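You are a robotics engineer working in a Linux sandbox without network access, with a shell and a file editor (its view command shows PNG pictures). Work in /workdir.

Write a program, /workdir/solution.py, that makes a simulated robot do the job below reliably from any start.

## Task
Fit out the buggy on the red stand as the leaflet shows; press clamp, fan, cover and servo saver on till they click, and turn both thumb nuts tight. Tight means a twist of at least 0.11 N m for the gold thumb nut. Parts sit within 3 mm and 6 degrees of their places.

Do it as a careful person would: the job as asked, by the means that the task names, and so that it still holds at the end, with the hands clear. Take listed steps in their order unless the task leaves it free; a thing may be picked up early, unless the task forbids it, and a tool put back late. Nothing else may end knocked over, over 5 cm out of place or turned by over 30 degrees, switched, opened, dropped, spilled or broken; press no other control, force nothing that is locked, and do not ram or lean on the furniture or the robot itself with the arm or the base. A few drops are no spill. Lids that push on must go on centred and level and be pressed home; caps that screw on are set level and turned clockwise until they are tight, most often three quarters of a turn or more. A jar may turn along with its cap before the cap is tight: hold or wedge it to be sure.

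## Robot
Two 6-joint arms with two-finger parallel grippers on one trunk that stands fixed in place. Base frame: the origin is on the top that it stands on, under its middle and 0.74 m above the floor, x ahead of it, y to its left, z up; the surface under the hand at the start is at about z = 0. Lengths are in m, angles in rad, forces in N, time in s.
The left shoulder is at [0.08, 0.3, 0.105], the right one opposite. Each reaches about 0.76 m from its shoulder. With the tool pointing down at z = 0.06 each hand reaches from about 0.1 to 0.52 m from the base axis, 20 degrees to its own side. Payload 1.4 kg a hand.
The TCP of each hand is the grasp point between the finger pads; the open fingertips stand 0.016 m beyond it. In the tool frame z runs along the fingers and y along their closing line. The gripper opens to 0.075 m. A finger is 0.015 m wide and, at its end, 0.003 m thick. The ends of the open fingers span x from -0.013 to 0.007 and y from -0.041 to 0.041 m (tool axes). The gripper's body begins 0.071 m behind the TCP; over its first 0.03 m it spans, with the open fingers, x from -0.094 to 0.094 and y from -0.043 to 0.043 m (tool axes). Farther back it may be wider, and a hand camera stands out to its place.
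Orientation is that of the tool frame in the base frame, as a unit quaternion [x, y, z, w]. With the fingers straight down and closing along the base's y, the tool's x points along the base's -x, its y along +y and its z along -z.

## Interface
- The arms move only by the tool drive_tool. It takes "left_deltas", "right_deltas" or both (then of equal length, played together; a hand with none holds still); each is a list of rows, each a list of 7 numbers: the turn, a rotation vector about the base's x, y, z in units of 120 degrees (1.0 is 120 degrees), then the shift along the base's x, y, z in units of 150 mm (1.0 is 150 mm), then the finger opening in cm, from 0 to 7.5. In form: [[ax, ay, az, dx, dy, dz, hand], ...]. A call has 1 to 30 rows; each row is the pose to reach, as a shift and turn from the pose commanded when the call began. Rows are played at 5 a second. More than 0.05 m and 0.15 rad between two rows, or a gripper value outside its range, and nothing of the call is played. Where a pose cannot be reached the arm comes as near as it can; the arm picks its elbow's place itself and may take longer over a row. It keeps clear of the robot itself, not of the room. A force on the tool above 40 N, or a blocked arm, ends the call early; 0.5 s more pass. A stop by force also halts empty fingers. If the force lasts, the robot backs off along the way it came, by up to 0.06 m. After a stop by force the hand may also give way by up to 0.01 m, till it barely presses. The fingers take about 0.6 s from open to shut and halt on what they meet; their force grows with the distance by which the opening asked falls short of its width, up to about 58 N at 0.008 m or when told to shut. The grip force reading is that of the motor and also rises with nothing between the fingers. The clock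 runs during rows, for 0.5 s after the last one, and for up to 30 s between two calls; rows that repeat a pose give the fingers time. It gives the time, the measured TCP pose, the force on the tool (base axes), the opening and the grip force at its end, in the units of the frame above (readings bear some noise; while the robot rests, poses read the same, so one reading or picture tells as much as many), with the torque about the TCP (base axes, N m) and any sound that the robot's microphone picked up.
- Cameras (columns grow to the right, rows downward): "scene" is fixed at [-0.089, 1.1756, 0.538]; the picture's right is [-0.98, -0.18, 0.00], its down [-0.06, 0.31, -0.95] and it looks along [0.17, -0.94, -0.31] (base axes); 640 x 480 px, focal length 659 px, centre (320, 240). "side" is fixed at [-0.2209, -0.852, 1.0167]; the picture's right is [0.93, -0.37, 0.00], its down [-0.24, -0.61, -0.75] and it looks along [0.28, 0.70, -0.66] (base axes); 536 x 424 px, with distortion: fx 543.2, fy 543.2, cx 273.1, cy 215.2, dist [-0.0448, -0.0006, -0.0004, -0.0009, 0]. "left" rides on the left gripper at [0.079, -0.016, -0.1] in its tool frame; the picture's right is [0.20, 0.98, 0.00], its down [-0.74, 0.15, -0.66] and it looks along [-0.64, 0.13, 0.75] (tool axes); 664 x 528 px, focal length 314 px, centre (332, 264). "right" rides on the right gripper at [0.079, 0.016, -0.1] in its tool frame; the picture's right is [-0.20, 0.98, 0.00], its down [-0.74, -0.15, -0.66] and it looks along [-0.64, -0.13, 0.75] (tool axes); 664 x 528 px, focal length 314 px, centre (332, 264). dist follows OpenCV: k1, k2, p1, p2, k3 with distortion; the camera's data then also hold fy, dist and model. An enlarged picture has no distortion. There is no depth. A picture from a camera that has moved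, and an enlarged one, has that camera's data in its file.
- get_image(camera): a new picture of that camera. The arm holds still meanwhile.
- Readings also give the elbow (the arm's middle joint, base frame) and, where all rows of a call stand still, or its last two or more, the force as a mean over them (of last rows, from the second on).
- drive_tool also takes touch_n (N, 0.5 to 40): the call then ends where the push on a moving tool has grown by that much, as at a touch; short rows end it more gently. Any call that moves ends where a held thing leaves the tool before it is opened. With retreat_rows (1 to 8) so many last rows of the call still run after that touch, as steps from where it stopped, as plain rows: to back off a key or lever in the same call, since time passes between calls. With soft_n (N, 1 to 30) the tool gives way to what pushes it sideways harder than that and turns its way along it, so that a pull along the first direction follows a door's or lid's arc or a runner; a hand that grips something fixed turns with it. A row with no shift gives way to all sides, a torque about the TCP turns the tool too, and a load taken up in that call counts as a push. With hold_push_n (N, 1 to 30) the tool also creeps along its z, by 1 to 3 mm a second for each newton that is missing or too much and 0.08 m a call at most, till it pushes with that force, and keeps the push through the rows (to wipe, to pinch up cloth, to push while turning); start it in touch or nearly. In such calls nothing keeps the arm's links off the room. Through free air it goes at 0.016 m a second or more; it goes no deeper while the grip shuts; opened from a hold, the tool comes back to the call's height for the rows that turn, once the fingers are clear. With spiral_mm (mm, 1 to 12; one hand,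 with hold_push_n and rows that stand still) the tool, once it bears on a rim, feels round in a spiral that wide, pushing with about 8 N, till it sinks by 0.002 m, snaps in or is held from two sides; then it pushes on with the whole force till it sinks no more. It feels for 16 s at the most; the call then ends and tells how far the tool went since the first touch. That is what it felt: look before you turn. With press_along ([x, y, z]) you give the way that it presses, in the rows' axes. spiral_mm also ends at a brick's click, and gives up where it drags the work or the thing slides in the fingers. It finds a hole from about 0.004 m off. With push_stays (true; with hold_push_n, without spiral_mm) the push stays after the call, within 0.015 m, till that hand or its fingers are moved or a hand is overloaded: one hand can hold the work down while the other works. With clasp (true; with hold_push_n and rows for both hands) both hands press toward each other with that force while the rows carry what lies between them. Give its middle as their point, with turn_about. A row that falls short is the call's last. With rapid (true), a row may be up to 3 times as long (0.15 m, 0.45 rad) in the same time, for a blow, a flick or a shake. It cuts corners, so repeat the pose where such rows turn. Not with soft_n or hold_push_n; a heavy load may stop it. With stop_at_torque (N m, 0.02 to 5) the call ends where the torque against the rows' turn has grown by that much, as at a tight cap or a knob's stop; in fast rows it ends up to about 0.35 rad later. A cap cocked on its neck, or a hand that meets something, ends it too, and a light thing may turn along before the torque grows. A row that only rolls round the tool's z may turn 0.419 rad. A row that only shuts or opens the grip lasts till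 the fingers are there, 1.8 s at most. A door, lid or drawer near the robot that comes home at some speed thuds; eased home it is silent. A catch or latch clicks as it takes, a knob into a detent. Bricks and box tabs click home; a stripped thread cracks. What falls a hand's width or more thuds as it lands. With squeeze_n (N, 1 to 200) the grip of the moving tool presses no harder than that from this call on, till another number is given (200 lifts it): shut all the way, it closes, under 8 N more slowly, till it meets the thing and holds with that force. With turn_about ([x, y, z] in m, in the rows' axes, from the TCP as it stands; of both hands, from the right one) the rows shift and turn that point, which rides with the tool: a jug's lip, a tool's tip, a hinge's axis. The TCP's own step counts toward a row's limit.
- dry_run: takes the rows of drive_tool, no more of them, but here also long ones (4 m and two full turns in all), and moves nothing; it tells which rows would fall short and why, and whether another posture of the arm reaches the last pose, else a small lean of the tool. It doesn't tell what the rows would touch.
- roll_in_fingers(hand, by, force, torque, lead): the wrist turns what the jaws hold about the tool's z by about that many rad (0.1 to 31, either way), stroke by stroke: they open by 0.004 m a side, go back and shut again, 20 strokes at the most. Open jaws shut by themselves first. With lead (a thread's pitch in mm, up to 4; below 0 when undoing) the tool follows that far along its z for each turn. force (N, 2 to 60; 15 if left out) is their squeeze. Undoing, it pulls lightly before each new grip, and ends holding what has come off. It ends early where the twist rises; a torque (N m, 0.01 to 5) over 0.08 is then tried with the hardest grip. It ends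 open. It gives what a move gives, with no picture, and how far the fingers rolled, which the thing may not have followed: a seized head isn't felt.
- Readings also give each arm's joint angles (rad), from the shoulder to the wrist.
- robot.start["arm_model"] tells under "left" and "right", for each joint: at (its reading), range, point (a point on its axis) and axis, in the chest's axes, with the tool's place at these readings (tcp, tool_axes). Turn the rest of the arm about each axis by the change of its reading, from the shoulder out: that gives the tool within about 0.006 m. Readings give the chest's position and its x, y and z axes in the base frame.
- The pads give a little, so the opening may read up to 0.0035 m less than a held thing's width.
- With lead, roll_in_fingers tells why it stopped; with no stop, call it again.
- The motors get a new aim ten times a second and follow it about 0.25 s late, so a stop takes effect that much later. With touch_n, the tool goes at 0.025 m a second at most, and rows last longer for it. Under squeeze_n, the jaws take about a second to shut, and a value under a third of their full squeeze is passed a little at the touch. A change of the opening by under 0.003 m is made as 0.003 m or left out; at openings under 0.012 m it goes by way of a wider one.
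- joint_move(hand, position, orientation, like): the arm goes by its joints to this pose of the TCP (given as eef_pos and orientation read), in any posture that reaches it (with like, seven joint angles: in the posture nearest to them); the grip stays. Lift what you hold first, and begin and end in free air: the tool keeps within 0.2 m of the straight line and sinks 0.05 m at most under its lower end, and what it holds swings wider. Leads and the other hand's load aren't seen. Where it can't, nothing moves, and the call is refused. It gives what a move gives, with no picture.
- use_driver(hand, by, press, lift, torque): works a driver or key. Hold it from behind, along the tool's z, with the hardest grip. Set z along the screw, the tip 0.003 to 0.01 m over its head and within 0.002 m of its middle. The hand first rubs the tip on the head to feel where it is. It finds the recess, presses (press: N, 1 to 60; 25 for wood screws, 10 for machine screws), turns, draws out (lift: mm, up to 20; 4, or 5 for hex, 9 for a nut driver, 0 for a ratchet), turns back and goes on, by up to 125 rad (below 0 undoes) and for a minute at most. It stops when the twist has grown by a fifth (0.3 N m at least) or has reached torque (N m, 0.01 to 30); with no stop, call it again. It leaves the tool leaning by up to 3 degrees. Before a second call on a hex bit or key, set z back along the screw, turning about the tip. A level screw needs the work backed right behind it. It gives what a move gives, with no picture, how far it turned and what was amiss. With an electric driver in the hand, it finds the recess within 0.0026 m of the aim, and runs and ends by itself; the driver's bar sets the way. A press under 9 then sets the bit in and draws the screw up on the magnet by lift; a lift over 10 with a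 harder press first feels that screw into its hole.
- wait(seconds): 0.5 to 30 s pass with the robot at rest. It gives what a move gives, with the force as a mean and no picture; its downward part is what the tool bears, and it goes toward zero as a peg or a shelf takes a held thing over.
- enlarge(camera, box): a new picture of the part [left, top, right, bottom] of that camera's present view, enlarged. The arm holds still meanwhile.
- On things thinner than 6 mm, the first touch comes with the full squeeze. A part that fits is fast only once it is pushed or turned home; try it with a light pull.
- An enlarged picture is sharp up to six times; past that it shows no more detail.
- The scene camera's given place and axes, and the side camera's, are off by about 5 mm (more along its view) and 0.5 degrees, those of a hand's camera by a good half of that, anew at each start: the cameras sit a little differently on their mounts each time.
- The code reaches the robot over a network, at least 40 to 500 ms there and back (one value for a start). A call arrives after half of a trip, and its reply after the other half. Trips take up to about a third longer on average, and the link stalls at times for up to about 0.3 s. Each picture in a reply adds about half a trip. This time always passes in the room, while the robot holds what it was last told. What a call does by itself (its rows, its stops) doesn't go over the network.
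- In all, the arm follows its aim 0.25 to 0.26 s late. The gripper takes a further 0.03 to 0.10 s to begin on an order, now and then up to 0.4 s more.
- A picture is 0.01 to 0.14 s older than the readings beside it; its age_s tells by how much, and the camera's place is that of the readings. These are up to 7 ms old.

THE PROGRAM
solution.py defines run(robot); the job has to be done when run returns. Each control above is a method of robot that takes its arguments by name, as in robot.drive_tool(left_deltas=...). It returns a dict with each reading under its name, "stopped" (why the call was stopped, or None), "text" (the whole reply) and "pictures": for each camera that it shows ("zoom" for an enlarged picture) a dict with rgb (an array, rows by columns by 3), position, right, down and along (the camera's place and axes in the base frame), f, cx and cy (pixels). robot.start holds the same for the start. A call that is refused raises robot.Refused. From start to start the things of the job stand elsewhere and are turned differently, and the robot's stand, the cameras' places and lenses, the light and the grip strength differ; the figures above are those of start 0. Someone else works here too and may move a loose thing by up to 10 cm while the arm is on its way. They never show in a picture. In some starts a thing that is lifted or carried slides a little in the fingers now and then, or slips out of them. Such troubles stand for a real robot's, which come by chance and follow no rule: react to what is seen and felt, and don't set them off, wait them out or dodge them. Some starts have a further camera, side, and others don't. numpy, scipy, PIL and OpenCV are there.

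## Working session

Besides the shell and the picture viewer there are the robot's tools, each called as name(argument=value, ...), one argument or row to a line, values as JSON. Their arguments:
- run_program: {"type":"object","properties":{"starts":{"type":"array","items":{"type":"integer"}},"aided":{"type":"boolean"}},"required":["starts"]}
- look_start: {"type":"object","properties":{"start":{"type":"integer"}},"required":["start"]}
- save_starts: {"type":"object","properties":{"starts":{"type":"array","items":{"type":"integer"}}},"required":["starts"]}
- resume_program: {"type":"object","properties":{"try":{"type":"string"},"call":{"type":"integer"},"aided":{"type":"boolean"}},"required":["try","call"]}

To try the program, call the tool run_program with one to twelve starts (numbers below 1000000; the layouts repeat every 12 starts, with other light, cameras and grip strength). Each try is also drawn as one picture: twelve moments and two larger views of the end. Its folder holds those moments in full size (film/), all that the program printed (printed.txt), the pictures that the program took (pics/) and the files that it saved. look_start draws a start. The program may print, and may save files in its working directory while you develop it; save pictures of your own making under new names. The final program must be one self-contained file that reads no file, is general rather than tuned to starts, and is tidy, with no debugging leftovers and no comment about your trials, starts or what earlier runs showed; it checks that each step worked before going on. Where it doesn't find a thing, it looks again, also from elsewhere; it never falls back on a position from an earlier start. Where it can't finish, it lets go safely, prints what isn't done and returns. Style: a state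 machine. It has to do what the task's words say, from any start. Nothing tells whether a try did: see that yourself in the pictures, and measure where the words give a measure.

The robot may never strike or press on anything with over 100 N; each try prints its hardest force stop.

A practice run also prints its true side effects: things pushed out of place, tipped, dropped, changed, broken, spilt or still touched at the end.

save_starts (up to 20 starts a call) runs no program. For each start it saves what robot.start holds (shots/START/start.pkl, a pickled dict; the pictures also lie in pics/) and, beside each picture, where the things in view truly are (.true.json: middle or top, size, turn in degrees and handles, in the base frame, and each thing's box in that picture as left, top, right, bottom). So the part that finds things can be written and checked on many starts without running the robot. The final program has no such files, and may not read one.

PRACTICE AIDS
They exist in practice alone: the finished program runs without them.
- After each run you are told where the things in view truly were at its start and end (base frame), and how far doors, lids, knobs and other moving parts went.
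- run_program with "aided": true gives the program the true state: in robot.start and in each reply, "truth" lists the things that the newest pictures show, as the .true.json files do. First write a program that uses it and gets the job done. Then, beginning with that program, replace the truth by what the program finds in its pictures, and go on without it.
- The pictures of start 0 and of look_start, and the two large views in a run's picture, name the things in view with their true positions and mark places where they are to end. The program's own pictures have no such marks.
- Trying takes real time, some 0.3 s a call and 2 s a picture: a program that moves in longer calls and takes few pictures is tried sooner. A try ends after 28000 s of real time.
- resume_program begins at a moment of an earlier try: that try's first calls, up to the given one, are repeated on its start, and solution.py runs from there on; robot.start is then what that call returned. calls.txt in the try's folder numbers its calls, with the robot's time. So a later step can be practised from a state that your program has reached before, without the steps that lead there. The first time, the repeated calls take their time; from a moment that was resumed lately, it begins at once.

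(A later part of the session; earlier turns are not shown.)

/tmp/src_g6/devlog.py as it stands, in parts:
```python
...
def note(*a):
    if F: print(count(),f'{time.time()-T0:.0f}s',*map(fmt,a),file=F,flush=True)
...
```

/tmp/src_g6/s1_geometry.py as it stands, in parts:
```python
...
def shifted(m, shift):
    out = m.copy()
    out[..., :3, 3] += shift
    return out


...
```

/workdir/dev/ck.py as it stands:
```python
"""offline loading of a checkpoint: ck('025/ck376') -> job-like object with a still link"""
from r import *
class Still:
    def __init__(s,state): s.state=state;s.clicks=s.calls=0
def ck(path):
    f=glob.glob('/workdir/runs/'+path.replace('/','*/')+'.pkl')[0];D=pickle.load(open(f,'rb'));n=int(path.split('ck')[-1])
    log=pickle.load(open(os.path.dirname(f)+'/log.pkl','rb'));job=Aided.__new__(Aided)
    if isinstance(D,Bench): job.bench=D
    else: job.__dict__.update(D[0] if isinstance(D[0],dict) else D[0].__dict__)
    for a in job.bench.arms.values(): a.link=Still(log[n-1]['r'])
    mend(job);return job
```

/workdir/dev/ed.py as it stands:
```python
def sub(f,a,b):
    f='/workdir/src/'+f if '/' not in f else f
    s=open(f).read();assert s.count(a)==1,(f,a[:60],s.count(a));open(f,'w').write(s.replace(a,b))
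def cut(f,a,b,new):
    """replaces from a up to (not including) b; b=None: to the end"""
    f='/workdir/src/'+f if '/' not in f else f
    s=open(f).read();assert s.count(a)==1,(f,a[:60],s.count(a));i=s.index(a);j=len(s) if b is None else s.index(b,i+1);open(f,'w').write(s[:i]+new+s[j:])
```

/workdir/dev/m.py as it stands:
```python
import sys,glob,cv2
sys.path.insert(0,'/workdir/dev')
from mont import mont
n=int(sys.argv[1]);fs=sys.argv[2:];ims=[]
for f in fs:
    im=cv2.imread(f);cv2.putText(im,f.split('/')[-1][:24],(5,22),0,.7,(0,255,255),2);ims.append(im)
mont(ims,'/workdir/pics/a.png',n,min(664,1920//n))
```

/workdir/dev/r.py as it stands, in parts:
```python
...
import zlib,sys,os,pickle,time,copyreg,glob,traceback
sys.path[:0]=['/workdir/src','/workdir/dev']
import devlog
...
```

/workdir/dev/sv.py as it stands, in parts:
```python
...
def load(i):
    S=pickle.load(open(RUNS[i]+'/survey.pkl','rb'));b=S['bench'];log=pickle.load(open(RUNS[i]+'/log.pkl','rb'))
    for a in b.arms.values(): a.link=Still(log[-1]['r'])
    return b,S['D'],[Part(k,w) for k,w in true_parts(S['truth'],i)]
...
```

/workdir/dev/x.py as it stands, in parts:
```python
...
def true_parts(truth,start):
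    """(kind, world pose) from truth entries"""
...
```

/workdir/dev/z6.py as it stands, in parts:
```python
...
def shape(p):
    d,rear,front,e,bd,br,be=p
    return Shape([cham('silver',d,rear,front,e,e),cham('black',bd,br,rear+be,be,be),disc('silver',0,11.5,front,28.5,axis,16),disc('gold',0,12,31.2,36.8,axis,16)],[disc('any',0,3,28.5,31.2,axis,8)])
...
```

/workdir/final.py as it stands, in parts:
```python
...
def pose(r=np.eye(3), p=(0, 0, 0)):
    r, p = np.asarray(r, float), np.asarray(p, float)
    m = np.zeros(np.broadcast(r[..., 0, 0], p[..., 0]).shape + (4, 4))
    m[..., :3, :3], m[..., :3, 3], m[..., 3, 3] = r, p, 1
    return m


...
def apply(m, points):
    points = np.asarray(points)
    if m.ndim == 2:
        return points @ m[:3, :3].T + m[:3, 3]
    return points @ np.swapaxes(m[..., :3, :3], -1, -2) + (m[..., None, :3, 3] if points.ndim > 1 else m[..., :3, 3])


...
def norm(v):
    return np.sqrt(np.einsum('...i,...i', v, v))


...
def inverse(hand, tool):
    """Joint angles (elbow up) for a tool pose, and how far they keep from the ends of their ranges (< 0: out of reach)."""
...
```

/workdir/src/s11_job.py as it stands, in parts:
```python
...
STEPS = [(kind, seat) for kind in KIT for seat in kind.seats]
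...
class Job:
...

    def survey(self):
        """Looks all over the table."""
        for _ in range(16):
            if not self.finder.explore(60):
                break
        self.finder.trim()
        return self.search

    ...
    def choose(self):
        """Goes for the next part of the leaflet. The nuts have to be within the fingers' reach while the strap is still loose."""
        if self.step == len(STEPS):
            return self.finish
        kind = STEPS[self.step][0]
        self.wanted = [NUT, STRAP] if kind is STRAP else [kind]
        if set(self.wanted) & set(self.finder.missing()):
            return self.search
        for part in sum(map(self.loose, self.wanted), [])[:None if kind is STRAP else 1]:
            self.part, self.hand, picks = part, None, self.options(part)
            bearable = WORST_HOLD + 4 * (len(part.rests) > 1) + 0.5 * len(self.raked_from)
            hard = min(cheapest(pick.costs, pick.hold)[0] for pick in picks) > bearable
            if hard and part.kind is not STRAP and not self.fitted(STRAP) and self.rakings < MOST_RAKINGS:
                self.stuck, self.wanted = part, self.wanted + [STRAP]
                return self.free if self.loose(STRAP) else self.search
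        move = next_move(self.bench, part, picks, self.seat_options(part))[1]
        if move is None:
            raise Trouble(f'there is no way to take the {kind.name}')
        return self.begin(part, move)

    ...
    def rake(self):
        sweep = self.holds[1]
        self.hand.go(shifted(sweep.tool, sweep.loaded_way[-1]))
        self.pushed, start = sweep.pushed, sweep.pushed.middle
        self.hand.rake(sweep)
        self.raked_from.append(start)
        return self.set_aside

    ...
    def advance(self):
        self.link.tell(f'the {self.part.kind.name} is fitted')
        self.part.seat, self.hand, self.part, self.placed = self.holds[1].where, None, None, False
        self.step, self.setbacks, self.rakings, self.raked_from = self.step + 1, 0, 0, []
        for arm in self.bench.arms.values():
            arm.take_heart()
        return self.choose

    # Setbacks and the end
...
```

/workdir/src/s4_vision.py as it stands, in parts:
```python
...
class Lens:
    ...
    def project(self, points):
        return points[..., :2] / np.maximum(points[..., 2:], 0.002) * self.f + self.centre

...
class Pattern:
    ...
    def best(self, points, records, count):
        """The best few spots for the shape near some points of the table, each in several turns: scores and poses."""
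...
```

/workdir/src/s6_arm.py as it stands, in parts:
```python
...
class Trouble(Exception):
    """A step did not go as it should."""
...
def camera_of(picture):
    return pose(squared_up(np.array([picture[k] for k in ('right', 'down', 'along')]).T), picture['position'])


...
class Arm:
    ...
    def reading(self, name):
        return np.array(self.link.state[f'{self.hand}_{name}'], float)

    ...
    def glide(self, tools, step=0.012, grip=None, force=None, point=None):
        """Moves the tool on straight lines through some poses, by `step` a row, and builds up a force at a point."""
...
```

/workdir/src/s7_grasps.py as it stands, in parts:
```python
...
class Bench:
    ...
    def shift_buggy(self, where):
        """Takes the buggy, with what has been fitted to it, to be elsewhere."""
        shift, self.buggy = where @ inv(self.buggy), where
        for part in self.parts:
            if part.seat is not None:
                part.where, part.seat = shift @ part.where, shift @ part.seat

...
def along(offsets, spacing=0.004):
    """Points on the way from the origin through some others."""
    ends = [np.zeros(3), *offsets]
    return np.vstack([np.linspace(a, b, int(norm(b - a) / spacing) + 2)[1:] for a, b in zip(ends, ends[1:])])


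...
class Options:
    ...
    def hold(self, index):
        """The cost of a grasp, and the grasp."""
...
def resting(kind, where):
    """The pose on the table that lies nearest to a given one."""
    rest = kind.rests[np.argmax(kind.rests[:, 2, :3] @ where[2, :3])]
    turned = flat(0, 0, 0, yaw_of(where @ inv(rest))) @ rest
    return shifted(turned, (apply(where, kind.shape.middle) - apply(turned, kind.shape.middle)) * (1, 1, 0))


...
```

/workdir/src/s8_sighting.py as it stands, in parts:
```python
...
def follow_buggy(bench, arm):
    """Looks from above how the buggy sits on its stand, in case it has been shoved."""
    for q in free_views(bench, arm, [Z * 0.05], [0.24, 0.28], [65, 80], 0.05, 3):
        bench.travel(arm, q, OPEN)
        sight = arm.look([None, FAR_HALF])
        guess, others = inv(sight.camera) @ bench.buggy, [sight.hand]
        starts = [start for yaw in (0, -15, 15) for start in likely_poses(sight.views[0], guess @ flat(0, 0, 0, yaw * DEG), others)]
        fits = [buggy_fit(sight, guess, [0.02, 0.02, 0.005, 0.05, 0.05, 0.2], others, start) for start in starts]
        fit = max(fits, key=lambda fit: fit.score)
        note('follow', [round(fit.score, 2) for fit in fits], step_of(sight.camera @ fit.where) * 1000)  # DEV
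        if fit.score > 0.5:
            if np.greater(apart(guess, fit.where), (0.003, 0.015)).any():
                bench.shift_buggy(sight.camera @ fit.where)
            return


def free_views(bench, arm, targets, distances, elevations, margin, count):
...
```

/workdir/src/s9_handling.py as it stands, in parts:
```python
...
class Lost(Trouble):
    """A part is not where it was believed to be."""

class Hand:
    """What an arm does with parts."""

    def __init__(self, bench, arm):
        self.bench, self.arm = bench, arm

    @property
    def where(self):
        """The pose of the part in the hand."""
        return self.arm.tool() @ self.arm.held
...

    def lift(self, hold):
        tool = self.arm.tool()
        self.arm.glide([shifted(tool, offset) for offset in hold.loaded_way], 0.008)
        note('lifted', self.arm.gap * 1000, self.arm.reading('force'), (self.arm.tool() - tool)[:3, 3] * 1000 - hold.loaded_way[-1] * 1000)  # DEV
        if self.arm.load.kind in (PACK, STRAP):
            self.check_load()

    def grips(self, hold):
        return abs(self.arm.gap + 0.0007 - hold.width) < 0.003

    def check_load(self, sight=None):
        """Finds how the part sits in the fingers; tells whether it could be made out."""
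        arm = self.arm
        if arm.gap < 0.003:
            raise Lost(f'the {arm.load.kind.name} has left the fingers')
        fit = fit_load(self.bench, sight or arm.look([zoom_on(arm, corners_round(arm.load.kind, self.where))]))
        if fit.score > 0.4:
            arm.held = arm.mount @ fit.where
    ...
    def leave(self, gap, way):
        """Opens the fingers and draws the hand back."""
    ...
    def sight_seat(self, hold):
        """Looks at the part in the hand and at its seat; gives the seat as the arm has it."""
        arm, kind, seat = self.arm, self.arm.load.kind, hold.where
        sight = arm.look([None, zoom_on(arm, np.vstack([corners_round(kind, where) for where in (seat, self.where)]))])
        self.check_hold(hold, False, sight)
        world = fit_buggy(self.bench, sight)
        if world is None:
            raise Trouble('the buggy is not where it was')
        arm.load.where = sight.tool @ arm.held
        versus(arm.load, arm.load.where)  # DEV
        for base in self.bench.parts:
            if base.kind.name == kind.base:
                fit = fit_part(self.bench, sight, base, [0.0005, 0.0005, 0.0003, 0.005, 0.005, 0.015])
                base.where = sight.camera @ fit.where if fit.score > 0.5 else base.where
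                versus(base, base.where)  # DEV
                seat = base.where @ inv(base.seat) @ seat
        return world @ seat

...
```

```bash
cd /workdir && sed -n '/^def along/,/^class Options/p' src/s7_grasps.py; grep -h " lifted " runs/047_start*/out.txt | python -c "
import sys,re,numpy as np
R=[]
for l in sys.stdin:
    v=re.findall(r'-?\d+\.?\d*(?:e-?\d+)?',l.split('lifted')[1]);R.append([float(x) for x in v])
R=np.array(R);n=np.linalg.norm(R[:,4:],axis=1);print(len(R),np.percentile(n,[50,90,97,99,100]));print(R[np.argsort(-n)[:8]].round(1))"; sed -n '/def glide/,/def set_grip/p' src/s6_arm.py
```

```text
def along(offsets, spacing=0.004):
    """Points on the way from the origin through some others."""
    ends = [np.zeros(3), *offsets]
    return np.vstack([np.linspace(a, b, int(norm(b - a) / spacing) + 2)[1:] for a, b in zip(ends, ends[1:])])


def ways_out(tool, loaded):
    """Ways on which the hand may leave a pose, as offsets from it, the plainest first."""
    back = -tool[:3, 2]
    level = unit(np.cross(tool[:3, 1], Z))
    level = level if level @ back >= 0 else -level
    for height in (0.045, 0.03, 0.07):
        yield [Z * height]
        if back[2] < 0.99:
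            yield [back * height]
    for length in (0.02, 0.04, 0.06, 0.09, 0.13):
        for angle in (0, 25, -25, 50, -50, 75, -75, 110, -110, 180) if loaded else (0, 180):
            slide = rot(2, angle * DEG) @ level * length + Z * 0.003
            yield [Z * 0.003, slide, slide + Z * 0.035]


def onward_room(space, tool, heading):
    """The room on the best of some straight ways on from a pose; there is none where that pose lies in a pocket."""
    ways = unit([Z, -tool[:3, 2], heading])[:, None] * [[0.015], [0.03], [0.05], [0.07]]
    q, margin = space.arm.solve(pose(p=ways.reshape(-1, 3)) @ tool)
    return np.where(margin > 0, space.all(q), 0.006).reshape(3, -1).min(1).max() - 0.003


def way_out(space, tool, gap, load=None, part=None):
    """The best way between a pose and free air, and its cost. The open fingers have to pass the part."""
    space.gap, space.load = gap, None if load is None else np.c_[load, np.zeros(len(load))]
    best = np.inf, None
    for rank, offsets in enumerate(ways_out(tool, load is not None)):
        if 0.04 * rank >= best[0]:
            break
        tools = pose(tool[:3, :3], tool[:3, 3] + along(offsets))
        q, margin = space.arm.solve(tools)
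        if margin.min() < 0.02:
            continue
        room = space.all(q[-1:])[0]
        cost = 0.04 * rank + shortage(room - 0.006, 0.012)
        rooms = (lambda: space.fingers(tools[1:]).min(),
                 lambda: space.body(q).min() / 2,
                 lambda: onward_room(space, tools[-1], offsets[-1]) if room < 0.025 else room,
                 lambda: distance_to(space.things, apply(tools[1:], load), 0.02).min() + 0.001 if part is None
                 else space.fingers(tools, things=[part]).min() + 0.003)
        for least in rooms:
            if cost < best[0]:
                cost += shortage(least(), 0.005)
        if cost < best[0]:
            best = cost, offsets
    space.load = None
    return best


class Hold:
    """A grasp of a part at one place, with the opening of the fingers and the ways of the open and the loaded hand."""

    def __init__(self, space, kind, index, where, seated=False):
        self.arm, self.index, self.where, self.seated = space.arm, index, where, seated
        self.grasp, self.width, cost, _ = [values[index] for values in grasps(kind)]
        self.tool = shifted(where @ self.grasp, Z * (kind.drop + 0.0015) * seated)
        room_cost, play = hold_costs(space, self.tool, self.width, seated)
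        self.gap, self.cost = min(OPEN, self.width + 2 * play), (cost + room_cost) * (1.5 if seated else 1)
        if np.isfinite(self.cost):
            cost, self.open_way = way_out(space, self.tool, self.gap, part=(kind.shape, where))
            self.cost += cost
        if np.isfinite(self.cost):
            lift = Z * (kind.entry + 0.003) * seated
            cost, way = way_out(space, shifted(self.tool, lift), self.width, apply(inv(self.grasp), skin(kind)))
            self.cost, self.loaded_way = self.cost + cost, way and [lift + offset for offset in way]


def rough_costs(space, kind, places, seated=False):
    """The cost of each grasp (columns) at each place (rows), the ways in and out aside."""
    tools, widths, costs, seating_costs = grasps(kind)
    room_costs = hold_costs(space, shifted(places[:, None] @ tools, Z * (kind.drop + 0.0015) * seated), widths, seated)[0]
    return (room_costs + costs + seating_costs) * 1.5 if seated else room_costs + costs


def cheapest(rough, exact, tries=8):
    """Works out the choices with the least rough costs till none can be better; `exact` gives a cost and a result."""
    best = np.inf, None
    for count, index in enumerate(np.argsort(rough)[:4 * tries]):
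        if rough[index] >= best[0] - 0.3 or count >= tries and best[1] is not None:
            break
        best = min(best, exact(index), key=lambda choice: choice[0])
    return best


class Options:
258 [ 2.22963155  4.71047237  6.38116751  8.54102084 35.20738559]
[[ 45.4   6.1   4.9 -12.   21.6  26.8  -7.4]
 [ 26.9   2.9   0.4  -0.8  -1.2   0.3 -10. ]
 [ 18.4  -4.    3.1  -2.2   0.3   1.5  -8.5]
 [ 34.8  -3.4   2.3  -2.4  -0.8   0.7  -8.4]
 [ 32.6  -0.3   0.4  -1.7  -1.    0.5  -6.6]
 [ 44.9  -1.9   0.   -0.9   0.1  -0.   -6.6]
 [ 33.2  -2.2  -1.1  -1.4   0.2  -1.   -6.5]
 [ 45.8   0.9  -1.4  -4.9   1.2   0.7  -6.3]]
    def glide(self, tools, step=0.012, grip=None, force=None, point=None):
        """Moves the tool on straight lines through some poses, by `step` a row, and builds up a force at a point."""
        way = []
        for a, b in zip([self.tool(), *tools], tools):
            distance, angle = apart(a, b)
            way += list(between(a, b, np.linspace(0, 1, int(max(distance, 0.15 * angle) / step) + 2)[1:]))
        way = self.solve(np.array(way))[0]
        self.follow(way, grip, 0 if force is None else self.bearing(way[-1], force, point))

    def settle(self, tool, tolerance, tries=3):
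        """Works the joints through their friction till the tool has a pose; its height may be twice as far off.

        After so many tries it goes on only while the tool is far off.
        """
        goal = self.solve(tool)[0]
        for allowed in [tolerance] * tries + [tolerance + 0.0012] * 3:
            q, here = self.q, self.tool()
            if norm((here - tool)[:3, 3] * (1, 1, 0.5)) < allowed and apart(here, tool)[1] < 15 * allowed:
                return
            sign, off = np.sign(goal - q), np.abs(goal - q) * JOINT_LEVERS > 0.0003
            first = np.where(off, q + self.offset(q) + 0.6 * sign * JOINT_LAG, self.commanded)
            last = np.where(off, goal + self.offset(q) + 0.85 * sign * JOINT_LAG, self.commanded)
            self.play(np.linspace(first, last, 3))
            moved = (self.q - q) * sign > 0.001
            self.sag = self.sag + off * np.where(moved, 0.4 * (goal - self.q), 0.0015 * sign)

    def bearing(self, q, force, point=None):
        """How far the joints' commands have to lie beyond a posture for the tool to bear on a point with a force."""
        lever = np.zeros(3) if point is None else point - self.tool(q)[:3, 3]
        return np.r_[force, np.cross(lever, force)] @ jacobian(self.hand, q + self.errors[6:12]) / JOINT_STIFFNESS

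    def offset(self, q):
        """What is added to a command to bear the load, and for the sag that has been found in this posture."""
        return self.sag + (self.bearing(q, Z * self.load.kind.weight) if self.load else 0)

    def set_grip(self, gap, squeeze=200):
```

```bash
cd /workdir && cat > /tmp/e.py <<'EOF'
import sys;sys.path.insert(0,'/workdir/dev')
from ed import *
sub('src/s9_handling.py','''class Hand:
    """What an arm''','''class Shoved(Trouble):
    """The buggy is not where it was believed to be."""


class Hand:
    """What an arm''')
sub('src/s9_handling.py',"raise Trouble('the buggy is not where it was')","raise Shoved('the buggy is not where it was')")
cut('src/s9_handling.py',"    def lift(self, hold):","    def grips(self",'''    def lift(self, hold):
        """Takes the part into free air, bit by bit. One that catches on something is put back."""
        arm, kind = self.arm, self.arm.load.kind
        way = shifted(arm.tool(), np.vstack([0 * Z, along(hold.loaded_way, 0.025)]))
        for count, tool in enumerate(way[1:]):
            arm.glide([tool], 0.008)
            note('lifted', self.arm.gap * 1000, self.arm.reading('force'), (self.arm.tool() - tool)[:3, 3] * 1000)  # DEV
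            if norm((tool - arm.tool())[:3, 3] * (1, 1, 0.65)) > 0.01:
                arm.failures.append(way[0])
                arm.glide(list(way[count::-1]), 0.008)
                arm.load.where = resting(kind, self.where)
                self.leave(hold.gap, hold.open_way)
                raise Lost(f'the {kind.name} catches on something')
        if kind in (PACK, STRAP):
            self.check_load()

''')
sub('src/s11_job.py',"self.raked_from.append(start)","self.raked_from += [start, start + sweep.shift]")
sub('src/s11_job.py',"0.5 * len(self.raked_from)","0.25 * len(self.raked_from)")
sub('src/s11_job.py','''        kind = STEPS[self.step][0]
        self.wanted''','''        if isinstance(self.trouble, Shoved):
            return self.relocate
        kind = STEPS[self.step][0]
        self.wanted''')
sub('src/s11_job.py','''    def survey(self):''','''    def relocate(self):
        """Looks how the buggy sits on its stand, once it seems to have been shoved."""
        self.trouble = None
        any(follow_buggy(self.bench, arm) for arm in self.bench.arms.values())
        return self.choose

    def survey(self):''')
sub('src/s8_sighting.py','''    """Looks from above how the buggy sits on its stand, in case it has been shoved."""''','''    """Looks from above how the buggy sits on its stand; tells whether it could be made out."""''')
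sub('src/s8_sighting.py','''                bench.shift_buggy(sight.camera @ fit.where)
            return
''','''                bench.shift_buggy(sight.camera @ fit.where)
            return True
    return False
''')
EOF
python /tmp/e.py; cat dev/ed.py; grep -n "def shifted" -A6 src/s1_geometry.py; sed -n '/def learn/,/def take_heart/p' src/s6_arm.py; grep -n "CHECKPOINT\|TROUBLE" runs/047_start88/out.txt | tail -12
```

```text
def sub(f,a,b):
    f='/workdir/src/'+f if '/' not in f else f
    s=open(f).read();assert s.count(a)==1,(f,a[:60],s.count(a));open(f,'w').write(s.replace(a,b))
def cut(f,a,b,new):
    """replaces from a up to (not including) b; b=None: to the end"""
    f='/workdir/src/'+f if '/' not in f else f
    s=open(f).read();assert s.count(a)==1,(f,a[:60],s.count(a));i=s.index(a);j=len(s) if b is None else s.index(b,i+1);open(f,'w').write(s[:i]+new+s[j:])
82:def shifted(m, shift):
83-    out = m.copy()
84-    out[..., :3, 3] += shift
85-    return out
86-
87-
88-def between(a, b, t):
    def learn(self, q, world, information):
        """Adds one sighting of the world's pose and fits the arm's errors to all of them."""
        self.fixes.append((q, world, information))
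        postures, seen, information = map(np.array, zip(*self.fixes))
        for _ in range(3):
            miss, slopes = self.slopes(postures, seen)
            weight = np.linalg.solve(np.eye(6) + information @ self.scatter(slopes), information)
            if len(self.fixes) > 4:
                weight /= 1 + np.einsum('ni,nij,nj->n', miss, weight, miss)[:, None, None] / 40
            weighted = np.swapaxes(slopes, 1, 2) @ weight
            self.covariance = np.linalg.inv((weighted @ slopes).sum(0) + np.diag(ERROR_SPREAD ** -2.0))
            self.errors -= self.covariance @ (np.einsum('nij,nj->i', weighted, miss) + self.errors / ERROR_SPREAD ** 2)

    # Motion

    def rows(self, commands, grip=None, **options):
        """Plays joint commands, one to a row."""
        self.grip = self.grip if grip is None else grip
        commands = np.clip(commands, LOWER, UPPER)
        for first in range(0, len(commands), 30):
            start, tools = forward(self.hand, self.commanded), forward(self.hand, commands[first:first + 30])
            turns = turn_of(tools[:, :3, :3] @ start[:3, :3].T) / (120 * DEG)
            shifts = (tools[:, :3, 3] - start[:3, 3]) / 0.15
            rows = np.c_[turns, shifts, np.full(len(tools), np.clip(self.grip, 0, OPEN) * 100)]
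            reply = self.link.call('drive_tool', **{f'{self.hand}_deltas': rows.tolist()}, **options)
            self.commanded = commands[first + len(tools) - 1]
            if reply['stopped'] or 'out of reach' in reply['text']:
                self.shyness += 0.004 * ("robot's body" in reply['text'])
                self.relax()
                raise Stopped(f'the {self.hand} arm stopped: {reply["stopped"] or "a pose was out of reach"}')

    def relax(self):
        """Commands the posture that the arm is in, which takes all force off it."""
        self.commanded, self.push = self.q, np.zeros(6)
        tool = forward(self.hand, self.commanded)
        self.link.call('joint_move', hand=self.hand, position=tool[:3, 3].tolist(),
                       orientation=Rotation.from_matrix(tool[:3, :3]).as_quat().tolist(),
                       like=self.reading('joint angles').tolist())

    def play(self, commands, grip=None, **options):
        """Plays commands with as many rows between them as a row's limits ask for."""
        rows = [self.commanded]
        for q in np.clip(commands, LOWER, UPPER):
            for count in itertools.count(1):
                way = np.linspace(rows[-1], q, count + 1)
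                tools = forward(self.hand, way)
                distance, angle = apart(tools[:-1], tools[1:])
                if distance.max() < 0.045 and angle.max() < 0.14:
                    break
            rows += list(way[1:])
        self.rows(rows[1:], grip, **options)

    def follow(self, way, grip=None, push=0, **options):
        """Moves through postures, leading each joint by as much as its friction makes it trail."""
        lead, commands = np.clip(self.commanded - self.q - self.offset(self.q) - self.push, -JOINT_LAG, JOINT_LAG), []
        for a, b in zip([self.q, *way], way):
            lead = np.clip(lead + 4 * (b - a), -JOINT_LAG, JOINT_LAG)
            commands.append(b + 0.9 * lead + self.offset(b))
        pushes, self.push = np.linspace(self.push, push + np.zeros(6), len(way) + 1)[1:], push + np.zeros(6)
        self.play(commands + pushes, grip, **options)

    def glide(self, tools, step=0.012, grip=None, force=None, point=None):
        """Moves the tool on straight lines through some poses, by `step` a row, and builds up a force at a point."""
        way = []
        for a, b in zip([self.tool(), *tools], tools):
            distance, angle = apart(a, b)
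            way += list(between(a, b, np.linspace(0, 1, int(max(distance, 0.15 * angle) / step) + 2)[1:]))
        way = self.solve(np.array(way))[0]
        self.follow(way, grip, 0 if force is None else self.bearing(way[-1], force, point))

    def settle(self, tool, tolerance, tries=3):
        """Works the joints through their friction till the tool has a pose; its height may be twice as far off.

        After so many tries it goes on only while the tool is far off.
        """
        goal = self.solve(tool)[0]
        for allowed in [tolerance] * tries + [tolerance + 0.0012] * 3:
            q, here = self.q, self.tool()
            if norm((here - tool)[:3, 3] * (1, 1, 0.5)) < allowed and apart(here, tool)[1] < 15 * allowed:
                return
            sign, off = np.sign(goal - q), np.abs(goal - q) * JOINT_LEVERS > 0.0003
            first = np.where(off, q + self.offset(q) + 0.6 * sign * JOINT_LAG, self.commanded)
            last = np.where(off, goal + self.offset(q) + 0.85 * sign * JOINT_LAG, self.commanded)
            self.play(np.linspace(first, last, 3))
            moved = (self.q - q) * sign > 0.001
            self.sag = self.sag + off * np.where(moved, 0.4 * (goal - self.q), 0.0015 * sign)

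    def bearing(self, q, force, point=None):
        """How far the joints' commands have to lie beyond a posture for the tool to bear on a point with a force."""
        lever = np.zeros(3) if point is None else point - self.tool(q)[:3, 3]
        return np.r_[force, np.cross(lever, force)] @ jacobian(self.hand, q + self.errors[6:12]) / JOINT_STIFFNESS

    def offset(self, q):
        """What is added to a command to bear the load, and for the sag that has been found in this posture."""
        return self.sag + (self.bearing(q, Z * self.load.kind.weight) if self.load else 0)

    def set_grip(self, gap, squeeze=200):
        self.rows([self.commanded] * 2, gap, squeeze_n=squeeze)

    # Pictures

    def picture(self, box=None):
        if box is None:
            return self.link.call('get_image', camera=self.hand)['pictures'][self.hand]
        return self.link.call('enlarge', camera=self.hand, box=[float(v) for v in box])['pictures']['zoom']

    def look(self, boxes=(None,)):
        pictures = [self.picture(box) for box in boxes]
        q = inverse(self.hand, camera_of(pictures[0]) @ inv(self.stated_mount))[0]
        return Sight(self, [View(picture) for picture in pictures], q)


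LENS = np.array([332, 264, 313.8])


def box_round(points, least=2.0, most=5.0):
    """The box of a hand camera's picture that shows points given in the camera's frame, enlarged within bounds."""
    pixels = points[:, :2] / np.maximum(points[:, 2:], 0.02) * LENS[2] + LENS[:2]
    low, high = pixels.min(0), pixels.max(0)
    half = LENS[:2] / np.clip((2 * LENS[:2] / (high - low + 1)).min(), least, most)
    middle = np.clip((low + high) / 2, half, 2 * LENS[:2] - half)
    return [*(middle - half), *(middle + half)]


def cameras_facing(target, distances, elevations, azimuths, pixel=(332, 115)):
    """Camera poses, in every spin, that show the target at a given pixel."""
    distance, elevation, azimuth, spin = [
        a.ravel() for a in np.meshgrid(distances, elevations, azimuths, np.arange(24) * 15 * DEG)]
    ray = unit(np.r_[pixel - LENS[:2], LENS[2]])
    to_axis = turn(unit(np.cross(ray, Z)) * np.arccos(ray[2]))
    aim = rot(2, azimuth) @ rot(1, -np.pi / 2 - elevation)
    return pose(aim @ rot(2, spin) @ to_axis, target - distance[:, None] * aim[:, :, 2])
882:1186 2179s CHECKPOINT seat 9
886:1191 2187s TROUBLE the buggy is not where it was
891:1201 2205s CHECKPOINT choose 9
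898:1214 2222s CHECKPOINT seat 9
944:1265 2298s TROUBLE the buggy is not where it was
949:1278 2316s CHECKPOINT choose 9
956:1287 2328s CHECKPOINT seat 9
990:1323 2373s TROUBLE the buggy is not where it was
995:1336 2389s CHECKPOINT choose 9
1002:1348 2404s CHECKPOINT seat 9
1006:1353 2413s TROUBLE the buggy is not where it was
1007:1354 2415s CHECKPOINT recover 9
```

```bash
cd /workdir && cat > /tmp/e.py <<'EOF'
import sys;sys.path.insert(0,'/workdir/dev')
from ed import *
sub('s9_handling.py',"way = shifted(arm.tool(), np.vstack([0 * Z, along(hold.loaded_way, 0.025)]))","way = pose(p=np.vstack([0 * Z, along(hold.loaded_way, 0.025)])) @ arm.tool()")
sub('s11_job.py','''        any(follow_buggy(self.bench, arm) for arm in self.bench.arms.values())
''','''        for arm in self.bench.arms.values():
            if follow_buggy(self.bench, arm):
                break
''')
EOF
python /tmp/e.py; P=runs/047_start90/pics; python dev/m.py 3 $P/712_zoom.png $P/773_zoom.png $P/806_zoom.png $P/843_zoom.png $P/852_zoom.png $P/855_zoom.png; grep -n "CHECKPOINT\|TROUBLE\|identified\|judge\|MOVE servo\|rake servo" runs/047_start94/out.txt | sed -n 1,200p | grep -n -i -B3 -A12 "rake servo" | cut -c1-200 | head -70
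```

```text
26-307:326 696s CHECKPOINT choose 5
27-313:334 707s CHECKPOINT seat 5
28-336:360 748s CHECKPOINT choose 6
29:337:360 761s rake servo [-124.1 189.6 20.5] 22.1
30-347:379 782s CHECKPOINT choose 6
31:348:379 789s rake servo [-124.1 189.6 20.5] 19.2
32-393:416 864s identified 0.42 servo
33-394:417 866s CHECKPOINT choose 6
34-395:417 879s MOVE servo left 2.88 18.0 > 0.95 18.0 [150.0 65.0 0] 0 tip [11.0 0 12.0] w 20.0
35-404:438 907s CHECKPOINT choose 6
36-405:438 910s MOVE servo left 0 0 > 0 0 seat 0 tip [0 0 18.0] w 20.0
37-410:447 917s CHECKPOINT seat 6
38-438:468 955s CHECKPOINT choose 7
39-439:468 967s MOVE servo saver left 0.2 6.0 > 0.13 6.0 [-225.0 -160.0 0] 0 tip [0 0 3] w 15.0
40-447:486 990s CHECKPOINT choose 7
41-448:486 995s MOVE servo saver left 0.08 0 > 0 0 seat 0 tip [0 0 3] w 15.0
42-453:494 1009s CHECKPOINT seat 7
43-511:549 1069s TROUBLE the servo saver does not go into its place
```

View /workdir/pics/a.png

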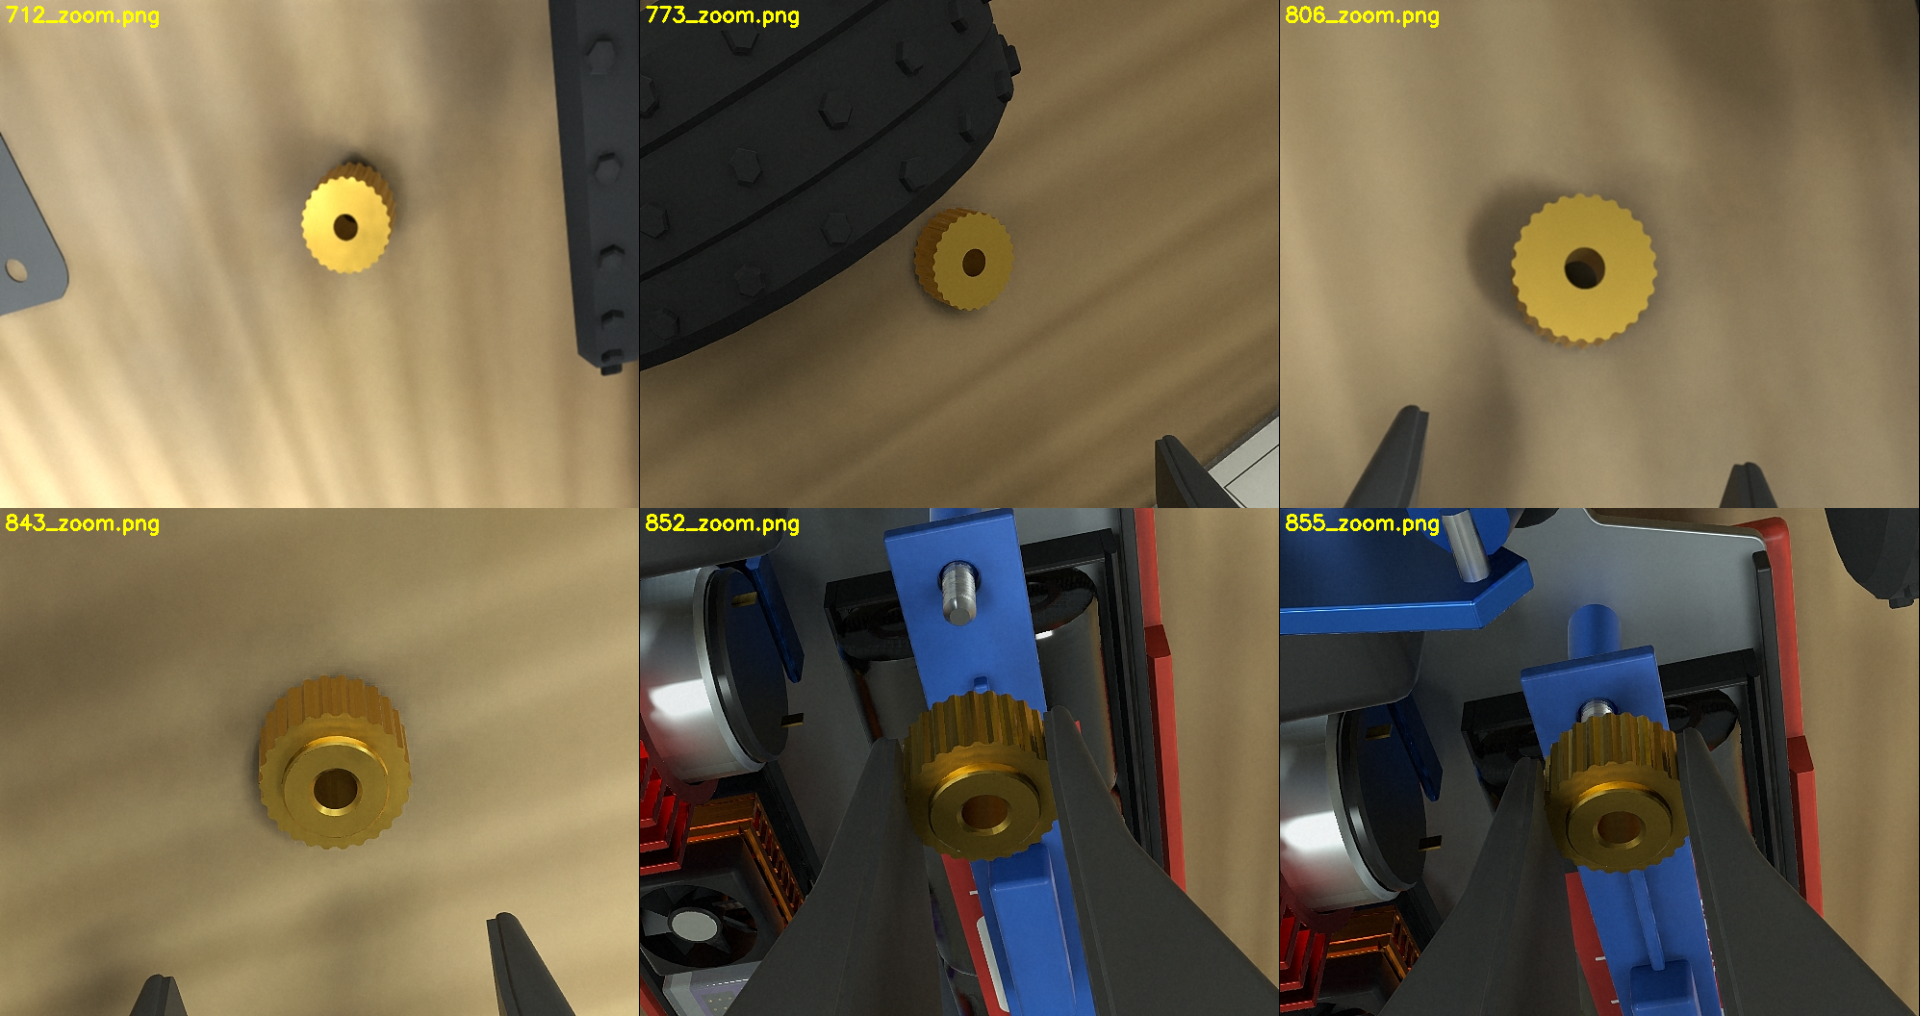

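```bash
cd /workdir && nproc && free -g | head -2 && df -h . | tail -1 && ls runs | tr '\n' ' ' | cut -c1-1500; echo; grep -n "def true_parts" -A14 dev/x.py; cat src/devtruth.py; cat dev/both.sh; sed -n '/^class Outline/,/^class Fit/p' src/s4_vision.py
```

```text
2
               total        used        free      shared  buff/cache   available
Mem:               3           0           3           0           0           3
/dev/vda        252G   11G   71G  14% /
002_start3 003_start3 004_start3 005_start1 005_start10 005_start8 006_start3 007_start3 008_start3 009_start7 010_start7 011_start7 012_start7 013_start1 014_start1 015_start1 016_start1 017_start1 018_start1 019_start1 020_start1 021_start11 022_start11 023_start11 024_start11 025_start11 026_start11 027_start11 028_start11 030_start12 031_start14 031_start15 031_start16 031_start17 031_start18 031_start19 032_start1 032_start20 032_start21 032_start22 032_start23 033_start12 033_start19 034_start24 034_start26 034_start27 034_start28 034_start29 034_start30 034_start31 034_start32 034_start33 034_start34 034_start35 034_start37 035_start35 036_start38 036_start39 036_start44 036_start45 036_start46 036_start47 037_start46 037_start47 038_start48 038_start49 038_start50 038_start51 038_start52 038_start53 038_start54 038_start55 039_start14 039_start15 039_start16 039_start17 039_start18 040_start56 040_start57 040_start58 040_start59 040_start60 040_start62 040_start63 040_start64 040_start65 040_start66 040_start67 041_start63 042_start68 042_start69 042_start70 042_start71 042_start72 042_start74 043_start75 043_start76 043_start77 043_start78 043_start79 043_start80 043_start81 043_start82 043_start83 043_start84 043_start85 043_start86 044_start82 045_start76 046_start76 047_start87 047_start88 047_start89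 047_start90 047_start91 047_start92 047_start93 047_start94 047_start95 047_start96 047_start98 

63:def true_parts(truth,start):
64-    """(kind, world pose) from truth entries"""
65-    O=inv(BB(start));out=[]
66-    for t in truth:
67-        k=next((v for n,v in KEY.items() if n in t['name']),None)
68-        if k is None or 'size' not in t: continue
69-        c=t['centre'];z=t['foot_top_z'][0]
70-        if k is MOTOR: W=flat(c[0],c[1],z,t['yaw']*DEG)@flat(-.007,0)
71-        else:
72-            W=flat(c[0],c[1],z,(t['yaw']+90)*DEG)
73-            if k is SAVER: W=W@flat(0,-.0085)
74-            if k is CLAMP and t['tilt']>45: W=W@CLAMP.rests[1]
75-        out.append((k,O@W))
76-    return out
77-PARK={'left':np.array([.9,-.3,1.2,1.3,0,0]),'right':np.array([-.9,-.3,1.2,1.3,0,0])}
"""truth from aided runs, for the development log only"""
from s7_grasps import *
import devlog
KEY={'silver':MOTOR,'clamp':CLAMP,'orange':CONTROLLER,'fan':FAN,'purple':RECEIVER,'clear':COVER,'banded':SERVO,'saver':SAVER,'pack':PACK,'strap':STRAP,'gold':NUT}
MID={MOTOR:(4.6,0,18),CLAMP:(0,0,17),CONTROLLER:(0,0,11.5),FAN:(0,0,5.5),RECEIVER:(0,0,8),COVER:(0,0,9.5),SERVO:(0,0,21),SAVER:(0,8.5,6),PACK:(0,0,12),STRAP:(0,0,7),NUT:(0,0,6)}
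def kind_of(t): return next((v for n,v in KEY.items() if n in t['name']),None) if 'size' in t else None
def versus(part,where):
    """believed middle minus true middle, in the chassis' frame"""
    L=devlog.LINK
    if not L or not getattr(L,'truth',None): return
    m=apply(where,np.array(MID[part.kind])*MM);O=inv(L.chassis)
    c=[(apply(O,t['centre']),t) for t in L.truth if kind_of(t) is part.kind]
    if c:
        p,t=min(c,key=lambda x:norm(x[0]-m));yaw=t['yaw']+(0 if part.kind is MOTOR else 90)-yaw_of(L.chassis)/DEG
        note('   truth',part.kind.name,'at',p*1000,'yaw',wrap(yaw,360.),'tilt',t.get('tilt'),'| error',(m-p)*1000,wrap(yaw_of(where)/DEG-yaw,360/part.kind.turns))
def nut_truth(arc):
    L=devlog.LINK
    if not L or not getattr(L,'truth',None): return ''
    c=[(apply(inv(L.chassis),t['centre']),t) for t in L.truth if kind_of(t) is NUT]
    if not c: return ''
    p,t=min(c,key=lambda x:norm(x[0]-arc[0][:3,3]));return f"truth {(p*1000).round()} yaw {t['yaw']} tilt {t.get('tilt')}"
def judge(part,score,fit):
    """a candidate against all the truth seen so far"""
    L=devlog.LINK
    if not L or not getattr(L,'seen',None): return note('   cand',part.kind.name,score,fit.score,fit.points)
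    from x import true_parts
    T=[w for k,w in true_parts(list(L.seen.values()),L.start) if k is part.kind];s='FALSE'
    for w in T:
        d=apply(part.where,part.kind.shape.middle)-apply(w,part.kind.shape.middle);a=min(apart(part.where@v,w)[1] for v in part.kind.alike)/DEG
        if norm(d)<.02: s=('TRUE' if a<12 or part.kind is NUT else 'TURNED')+' '+devlog.fmt(d[:2]*1000)+' %.0f'%a
    note('   cand',part.kind.name.replace(' ','_'),score,fit.score,fit.points,s)
#!/bin/bash
# both.sh script evenlist oddlist [args]
cd /workdir; s=$1; a=$2; b=$3; shift 3
python dev/$s "$a" "$@" > /tmp/a.txt 2>&1 & python dev/$s "$b" "$@" > /tmp/b.txt 2>&1; wait; cat /tmp/a.txt /tmp/b.txt | sed -E 's/\[ +/[/g; s/\. +/ /g; s/\.\]/]/g' | cut -c1-170
class Outline:
    """Points on the visible edges of a shape, with the change of colour that is expected across each."""

    def __init__(self, view, shape, where, others=(), count=500):
        self.view = view
        ends = shape.corners[shape.edges]
        facing = np.einsum('ijk,ik->ij', shape.normals, inv(where)[:3, 3] - ends[:, 0]) > 0
        seen = apply(where, ends)
        used = (facing[:, 0] != facing[:, 1]) | (facing.all(1) & shape.sharp)
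        corners = view.project(seen)
        used &= (seen[..., 2].max(1) > 0.02) & (corners.max(1) > 0).all(1) & (corners.min(1) < view.size).all(1)
        used = np.nonzero(used)[0]
        length = norm(seen[used, 1] - seen[used, 0]) * view.f / np.maximum(seen[used, :, 2].mean(1), 0.05)
        total = np.r_[0, np.cumsum(length)]
        spacing = max(2.5, min(total[-1] / (2.5 * count), 9.0))
        marks = np.arange(spacing / 2, total[-1], spacing)
        k = np.searchsorted(total, marks, 'right') - 1
        edge, t = used[k], ((marks - total[k]) / length[k])[:, None]
        points = seen[edge, 0] * (1 - t) + seen[edge, 1] * t
        pixels = view.project(points)
        keep = (points[:, 2] > 0.02) & view.inside(pixels, 4)
        edge, t, points, pixels = edge[keep], t[keep], points[keep], pixels[keep]
        along = unit(view.project(points + 1e-4 * unit(seen[edge, 1] - seen[edge, 0])) - pixels)
        across = along[:, ::-1] * (-1, 1)
        rays = view.rays(np.vstack([pixels + s * across for s in (-0.3, 0.3, -2.5, 2.5)]))
        hits = cast([(shape, where), *others], rays)
        distance, colour, normal, thing = [h.reshape((4, len(pixels)) + h.shape[1:]) for h in hits]
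        depth = norm(points)
        own = thing[:2] == 0
        keep = (distance[:2].max(0) > depth - 0.0008) & own.any(0) & (own | (distance[:2] > depth - 0.0012)).all(0)
        unknown = colour == COLOUR_NAMES.index('any')
        keep &= ~(unknown & (thing == 0)).any(0) & (colour[0] == colour[2]) & (colour[1] == colour[3])
        keep &= (colour[0] != colour[1]) | ((normal[0] * normal[1]).sum(1) < 0.8) & (colour[0] != COLOUR_NAMES.index('black'))
        self.contrast = COLOUR_FEATURES[colour[1]] - COLOUR_FEATURES[colour[0]]
        self.plain = (colour[0] == colour[1]) | unknown.any(0)
        self.contrast, self.plain, self.colours = self.contrast[keep], self.plain[keep], colour[:2, keep].T
        self.edge, self.t = edge[keep], t[keep]
        self.points, self.pixels, self.across = apply(inv(where), points[keep]), pixels[keep], across[keep]
        self.spacing = spacing

    def candidates(self, reach, step, shaded):
        """The strength and the exact offset of each edge that the picture shows across each point, within reach steps.

        A shape that is shaded may be darker than things that it would outshine in the open.
        """
        offsets = np.arange(-reach - 3, reach + 4)[:, None, None] * step
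        along = self.across[:, ::-1] * (1, -1)
        grid = np.swapaxes(self.pixels + offsets * self.across, 0, 1)
        rgb = sum(self.view.sample(grid + s * step * along[:, None]) for s in (-1.2, 0, 1.2)) / 3
        profile = features(rgb)
        change = profile[:, 3:-1] - profile[:, 1:-3]
        expected = self.contrast * (0.6, 1.5, 1.5)
        signed = np.einsum('ijk,ik->ij', change * (1, 1.5, 1.5), unit(expected))
        unsigned = 0.5 * np.abs(change[..., 0])
        value = np.where(self.plain[:, None], unsigned, np.maximum(signed, shaded * unsigned))
        value /= value + np.where(self.plain, 0.1, np.clip(0.12 * norm(expected), 0.04, 0.15))[:, None]
        here = value[:, 1:-1]
        strength = here * ((here >= value[:, :-2]) & (here > value[:, 2:]) & (here > 0.25))
        slope = rgb[:, 2:] - rgb[:, :-2]
        near = np.einsum('ijck,ijc->ijk', np.lib.stride_tricks.sliding_window_view(slope, 5, 1), slope[:, 2:-2])
        top = near[..., 1:4].argmax(-1)[..., None]
        before, peak, after = np.moveaxis(np.take_along_axis(near, top + np.arange(3), -1), -1, 0)
        fine = np.clip(0.5 * (before - after) / np.minimum(before - 2 * peak + after, -1e-6), -0.6, 0.6)
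        return strength, (np.arange(-reach, reach + 1) + top[..., 0] - 1 + fine) * step

    def slopes(self, where):
        """How each point moves across its edge (px) with a small step of the shape in its own frame."""
        seen = apply(where, self.points)
        push = np.c_[self.across, -(self.across * seen[:, :2]).sum(1) / seen[:, 2]] * self.view.f / seen[:, 2:]
        push = push @ where[:3, :3]
        return np.c_[push, np.cross(self.points, push)]

    def offsets(self, where):
        return ((self.view.project(apply(where, self.points)) - self.pixels) * self.across).sum(1)


class Fit:
```

```bash
cd /workdir && cat > dev/z5.py <<'EOF'
"""collects close views of loose parts on the table (picture, camera, true pose) from aided runs -> /tmp/close_N.pkl"""
from ck import *
import json
for s in eval(sys.argv[1]):
    R=glob.glob(f'/workdir/runs/{sys.argv[2]}_start{s}')[0];out=[]
    log=pickle.load(open(R+'/log.pkl','rb'));cks=sorted(int(f.split('ck')[-1][:-4]) for f in glob.glob(R+'/ck*.pkl'))
    pc=[e for e in log if e and e['name'] in('get_image','enlarge')]
    fs=sorted((f for f in glob.glob(R+'/pics/*.png') if not f.split('/')[-1].startswith('000')),key=lambda f:int(f.split('/')[-1].split('_')[0]))
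    if len(fs)!=len(pc): print(R,'no pics',len(fs),len(pc));continue
    last=None
    for e,f in zip(pc,fs):
        if e['name']!='enlarge' or not cks: continue
        n=max([c for c in cks if c<=e['n']] or cks[:1])
        if n!=last: b=ck(R.split('/')[-1]+f'/ck{n}').bench;last=n
        arm=b.arms[e['args']['camera']];P=json.load(open(f[:-4]+'.json'));gap=e['r'][arm.hand+'_opening'] if arm.hand+'_opening' in e['r'] else log[max(k for k in range(e['n']) if log[k] and arm.hand+'_opening' in log[k]['r'])]['r'][arm.hand+'_opening']
        q=inverse(arm.hand,camera_of(P)@inv(arm.stated_mount))[0];cam=arm.tool(q)@arm.mount
        lens=Lens(P['f'],(P['cx'],P['cy']),(664,528));T=true_parts(e['r'].get('truth') or [],s);best=None
        for k,w in T:
            if w[2,3]>.004+.02*(k is CLAMP): continue
            m=apply(inv(cam)@w,k.shape.middle);px=lens.project(m[None])[0];d=norm(px-(332,264))
            if m[2]>.05 and norm(m)<.33 and d<170 and (best is None or d<best[0]): best=d,k,w
        if best: out.append(dict(run=R.split('/')[-1],call=e['n'],file=f,P=P,camera=cam,mount=arm.mount,gap=gap,kind=best[1],where=best[2],others=[(k,w) for k,w in T if w is not best[2]],single=log[e['n']-2]['name']!='get_image'))
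    pickle.dump(out,open(f'/tmp/close_{sys.argv[2]}_{s}.pkl','wb'));print(s,len(out))
EOF
dev/both.sh z5.py "[87,88,89,90,91]" "[92,93,94,95,96,98]" 047; dev/both.sh z5.py "[56,57,58,59,60]" "[62,63,64,65,66,67]" 040
```

```text
87 63
88 65
89 55
90 56
91 42
92 48
93 35
94 49
95 46
96 38
98 52
56 46
57 43
58 39
59 55
60 45
62 55
63 64
64 58
65 42
66 17
67 41
```

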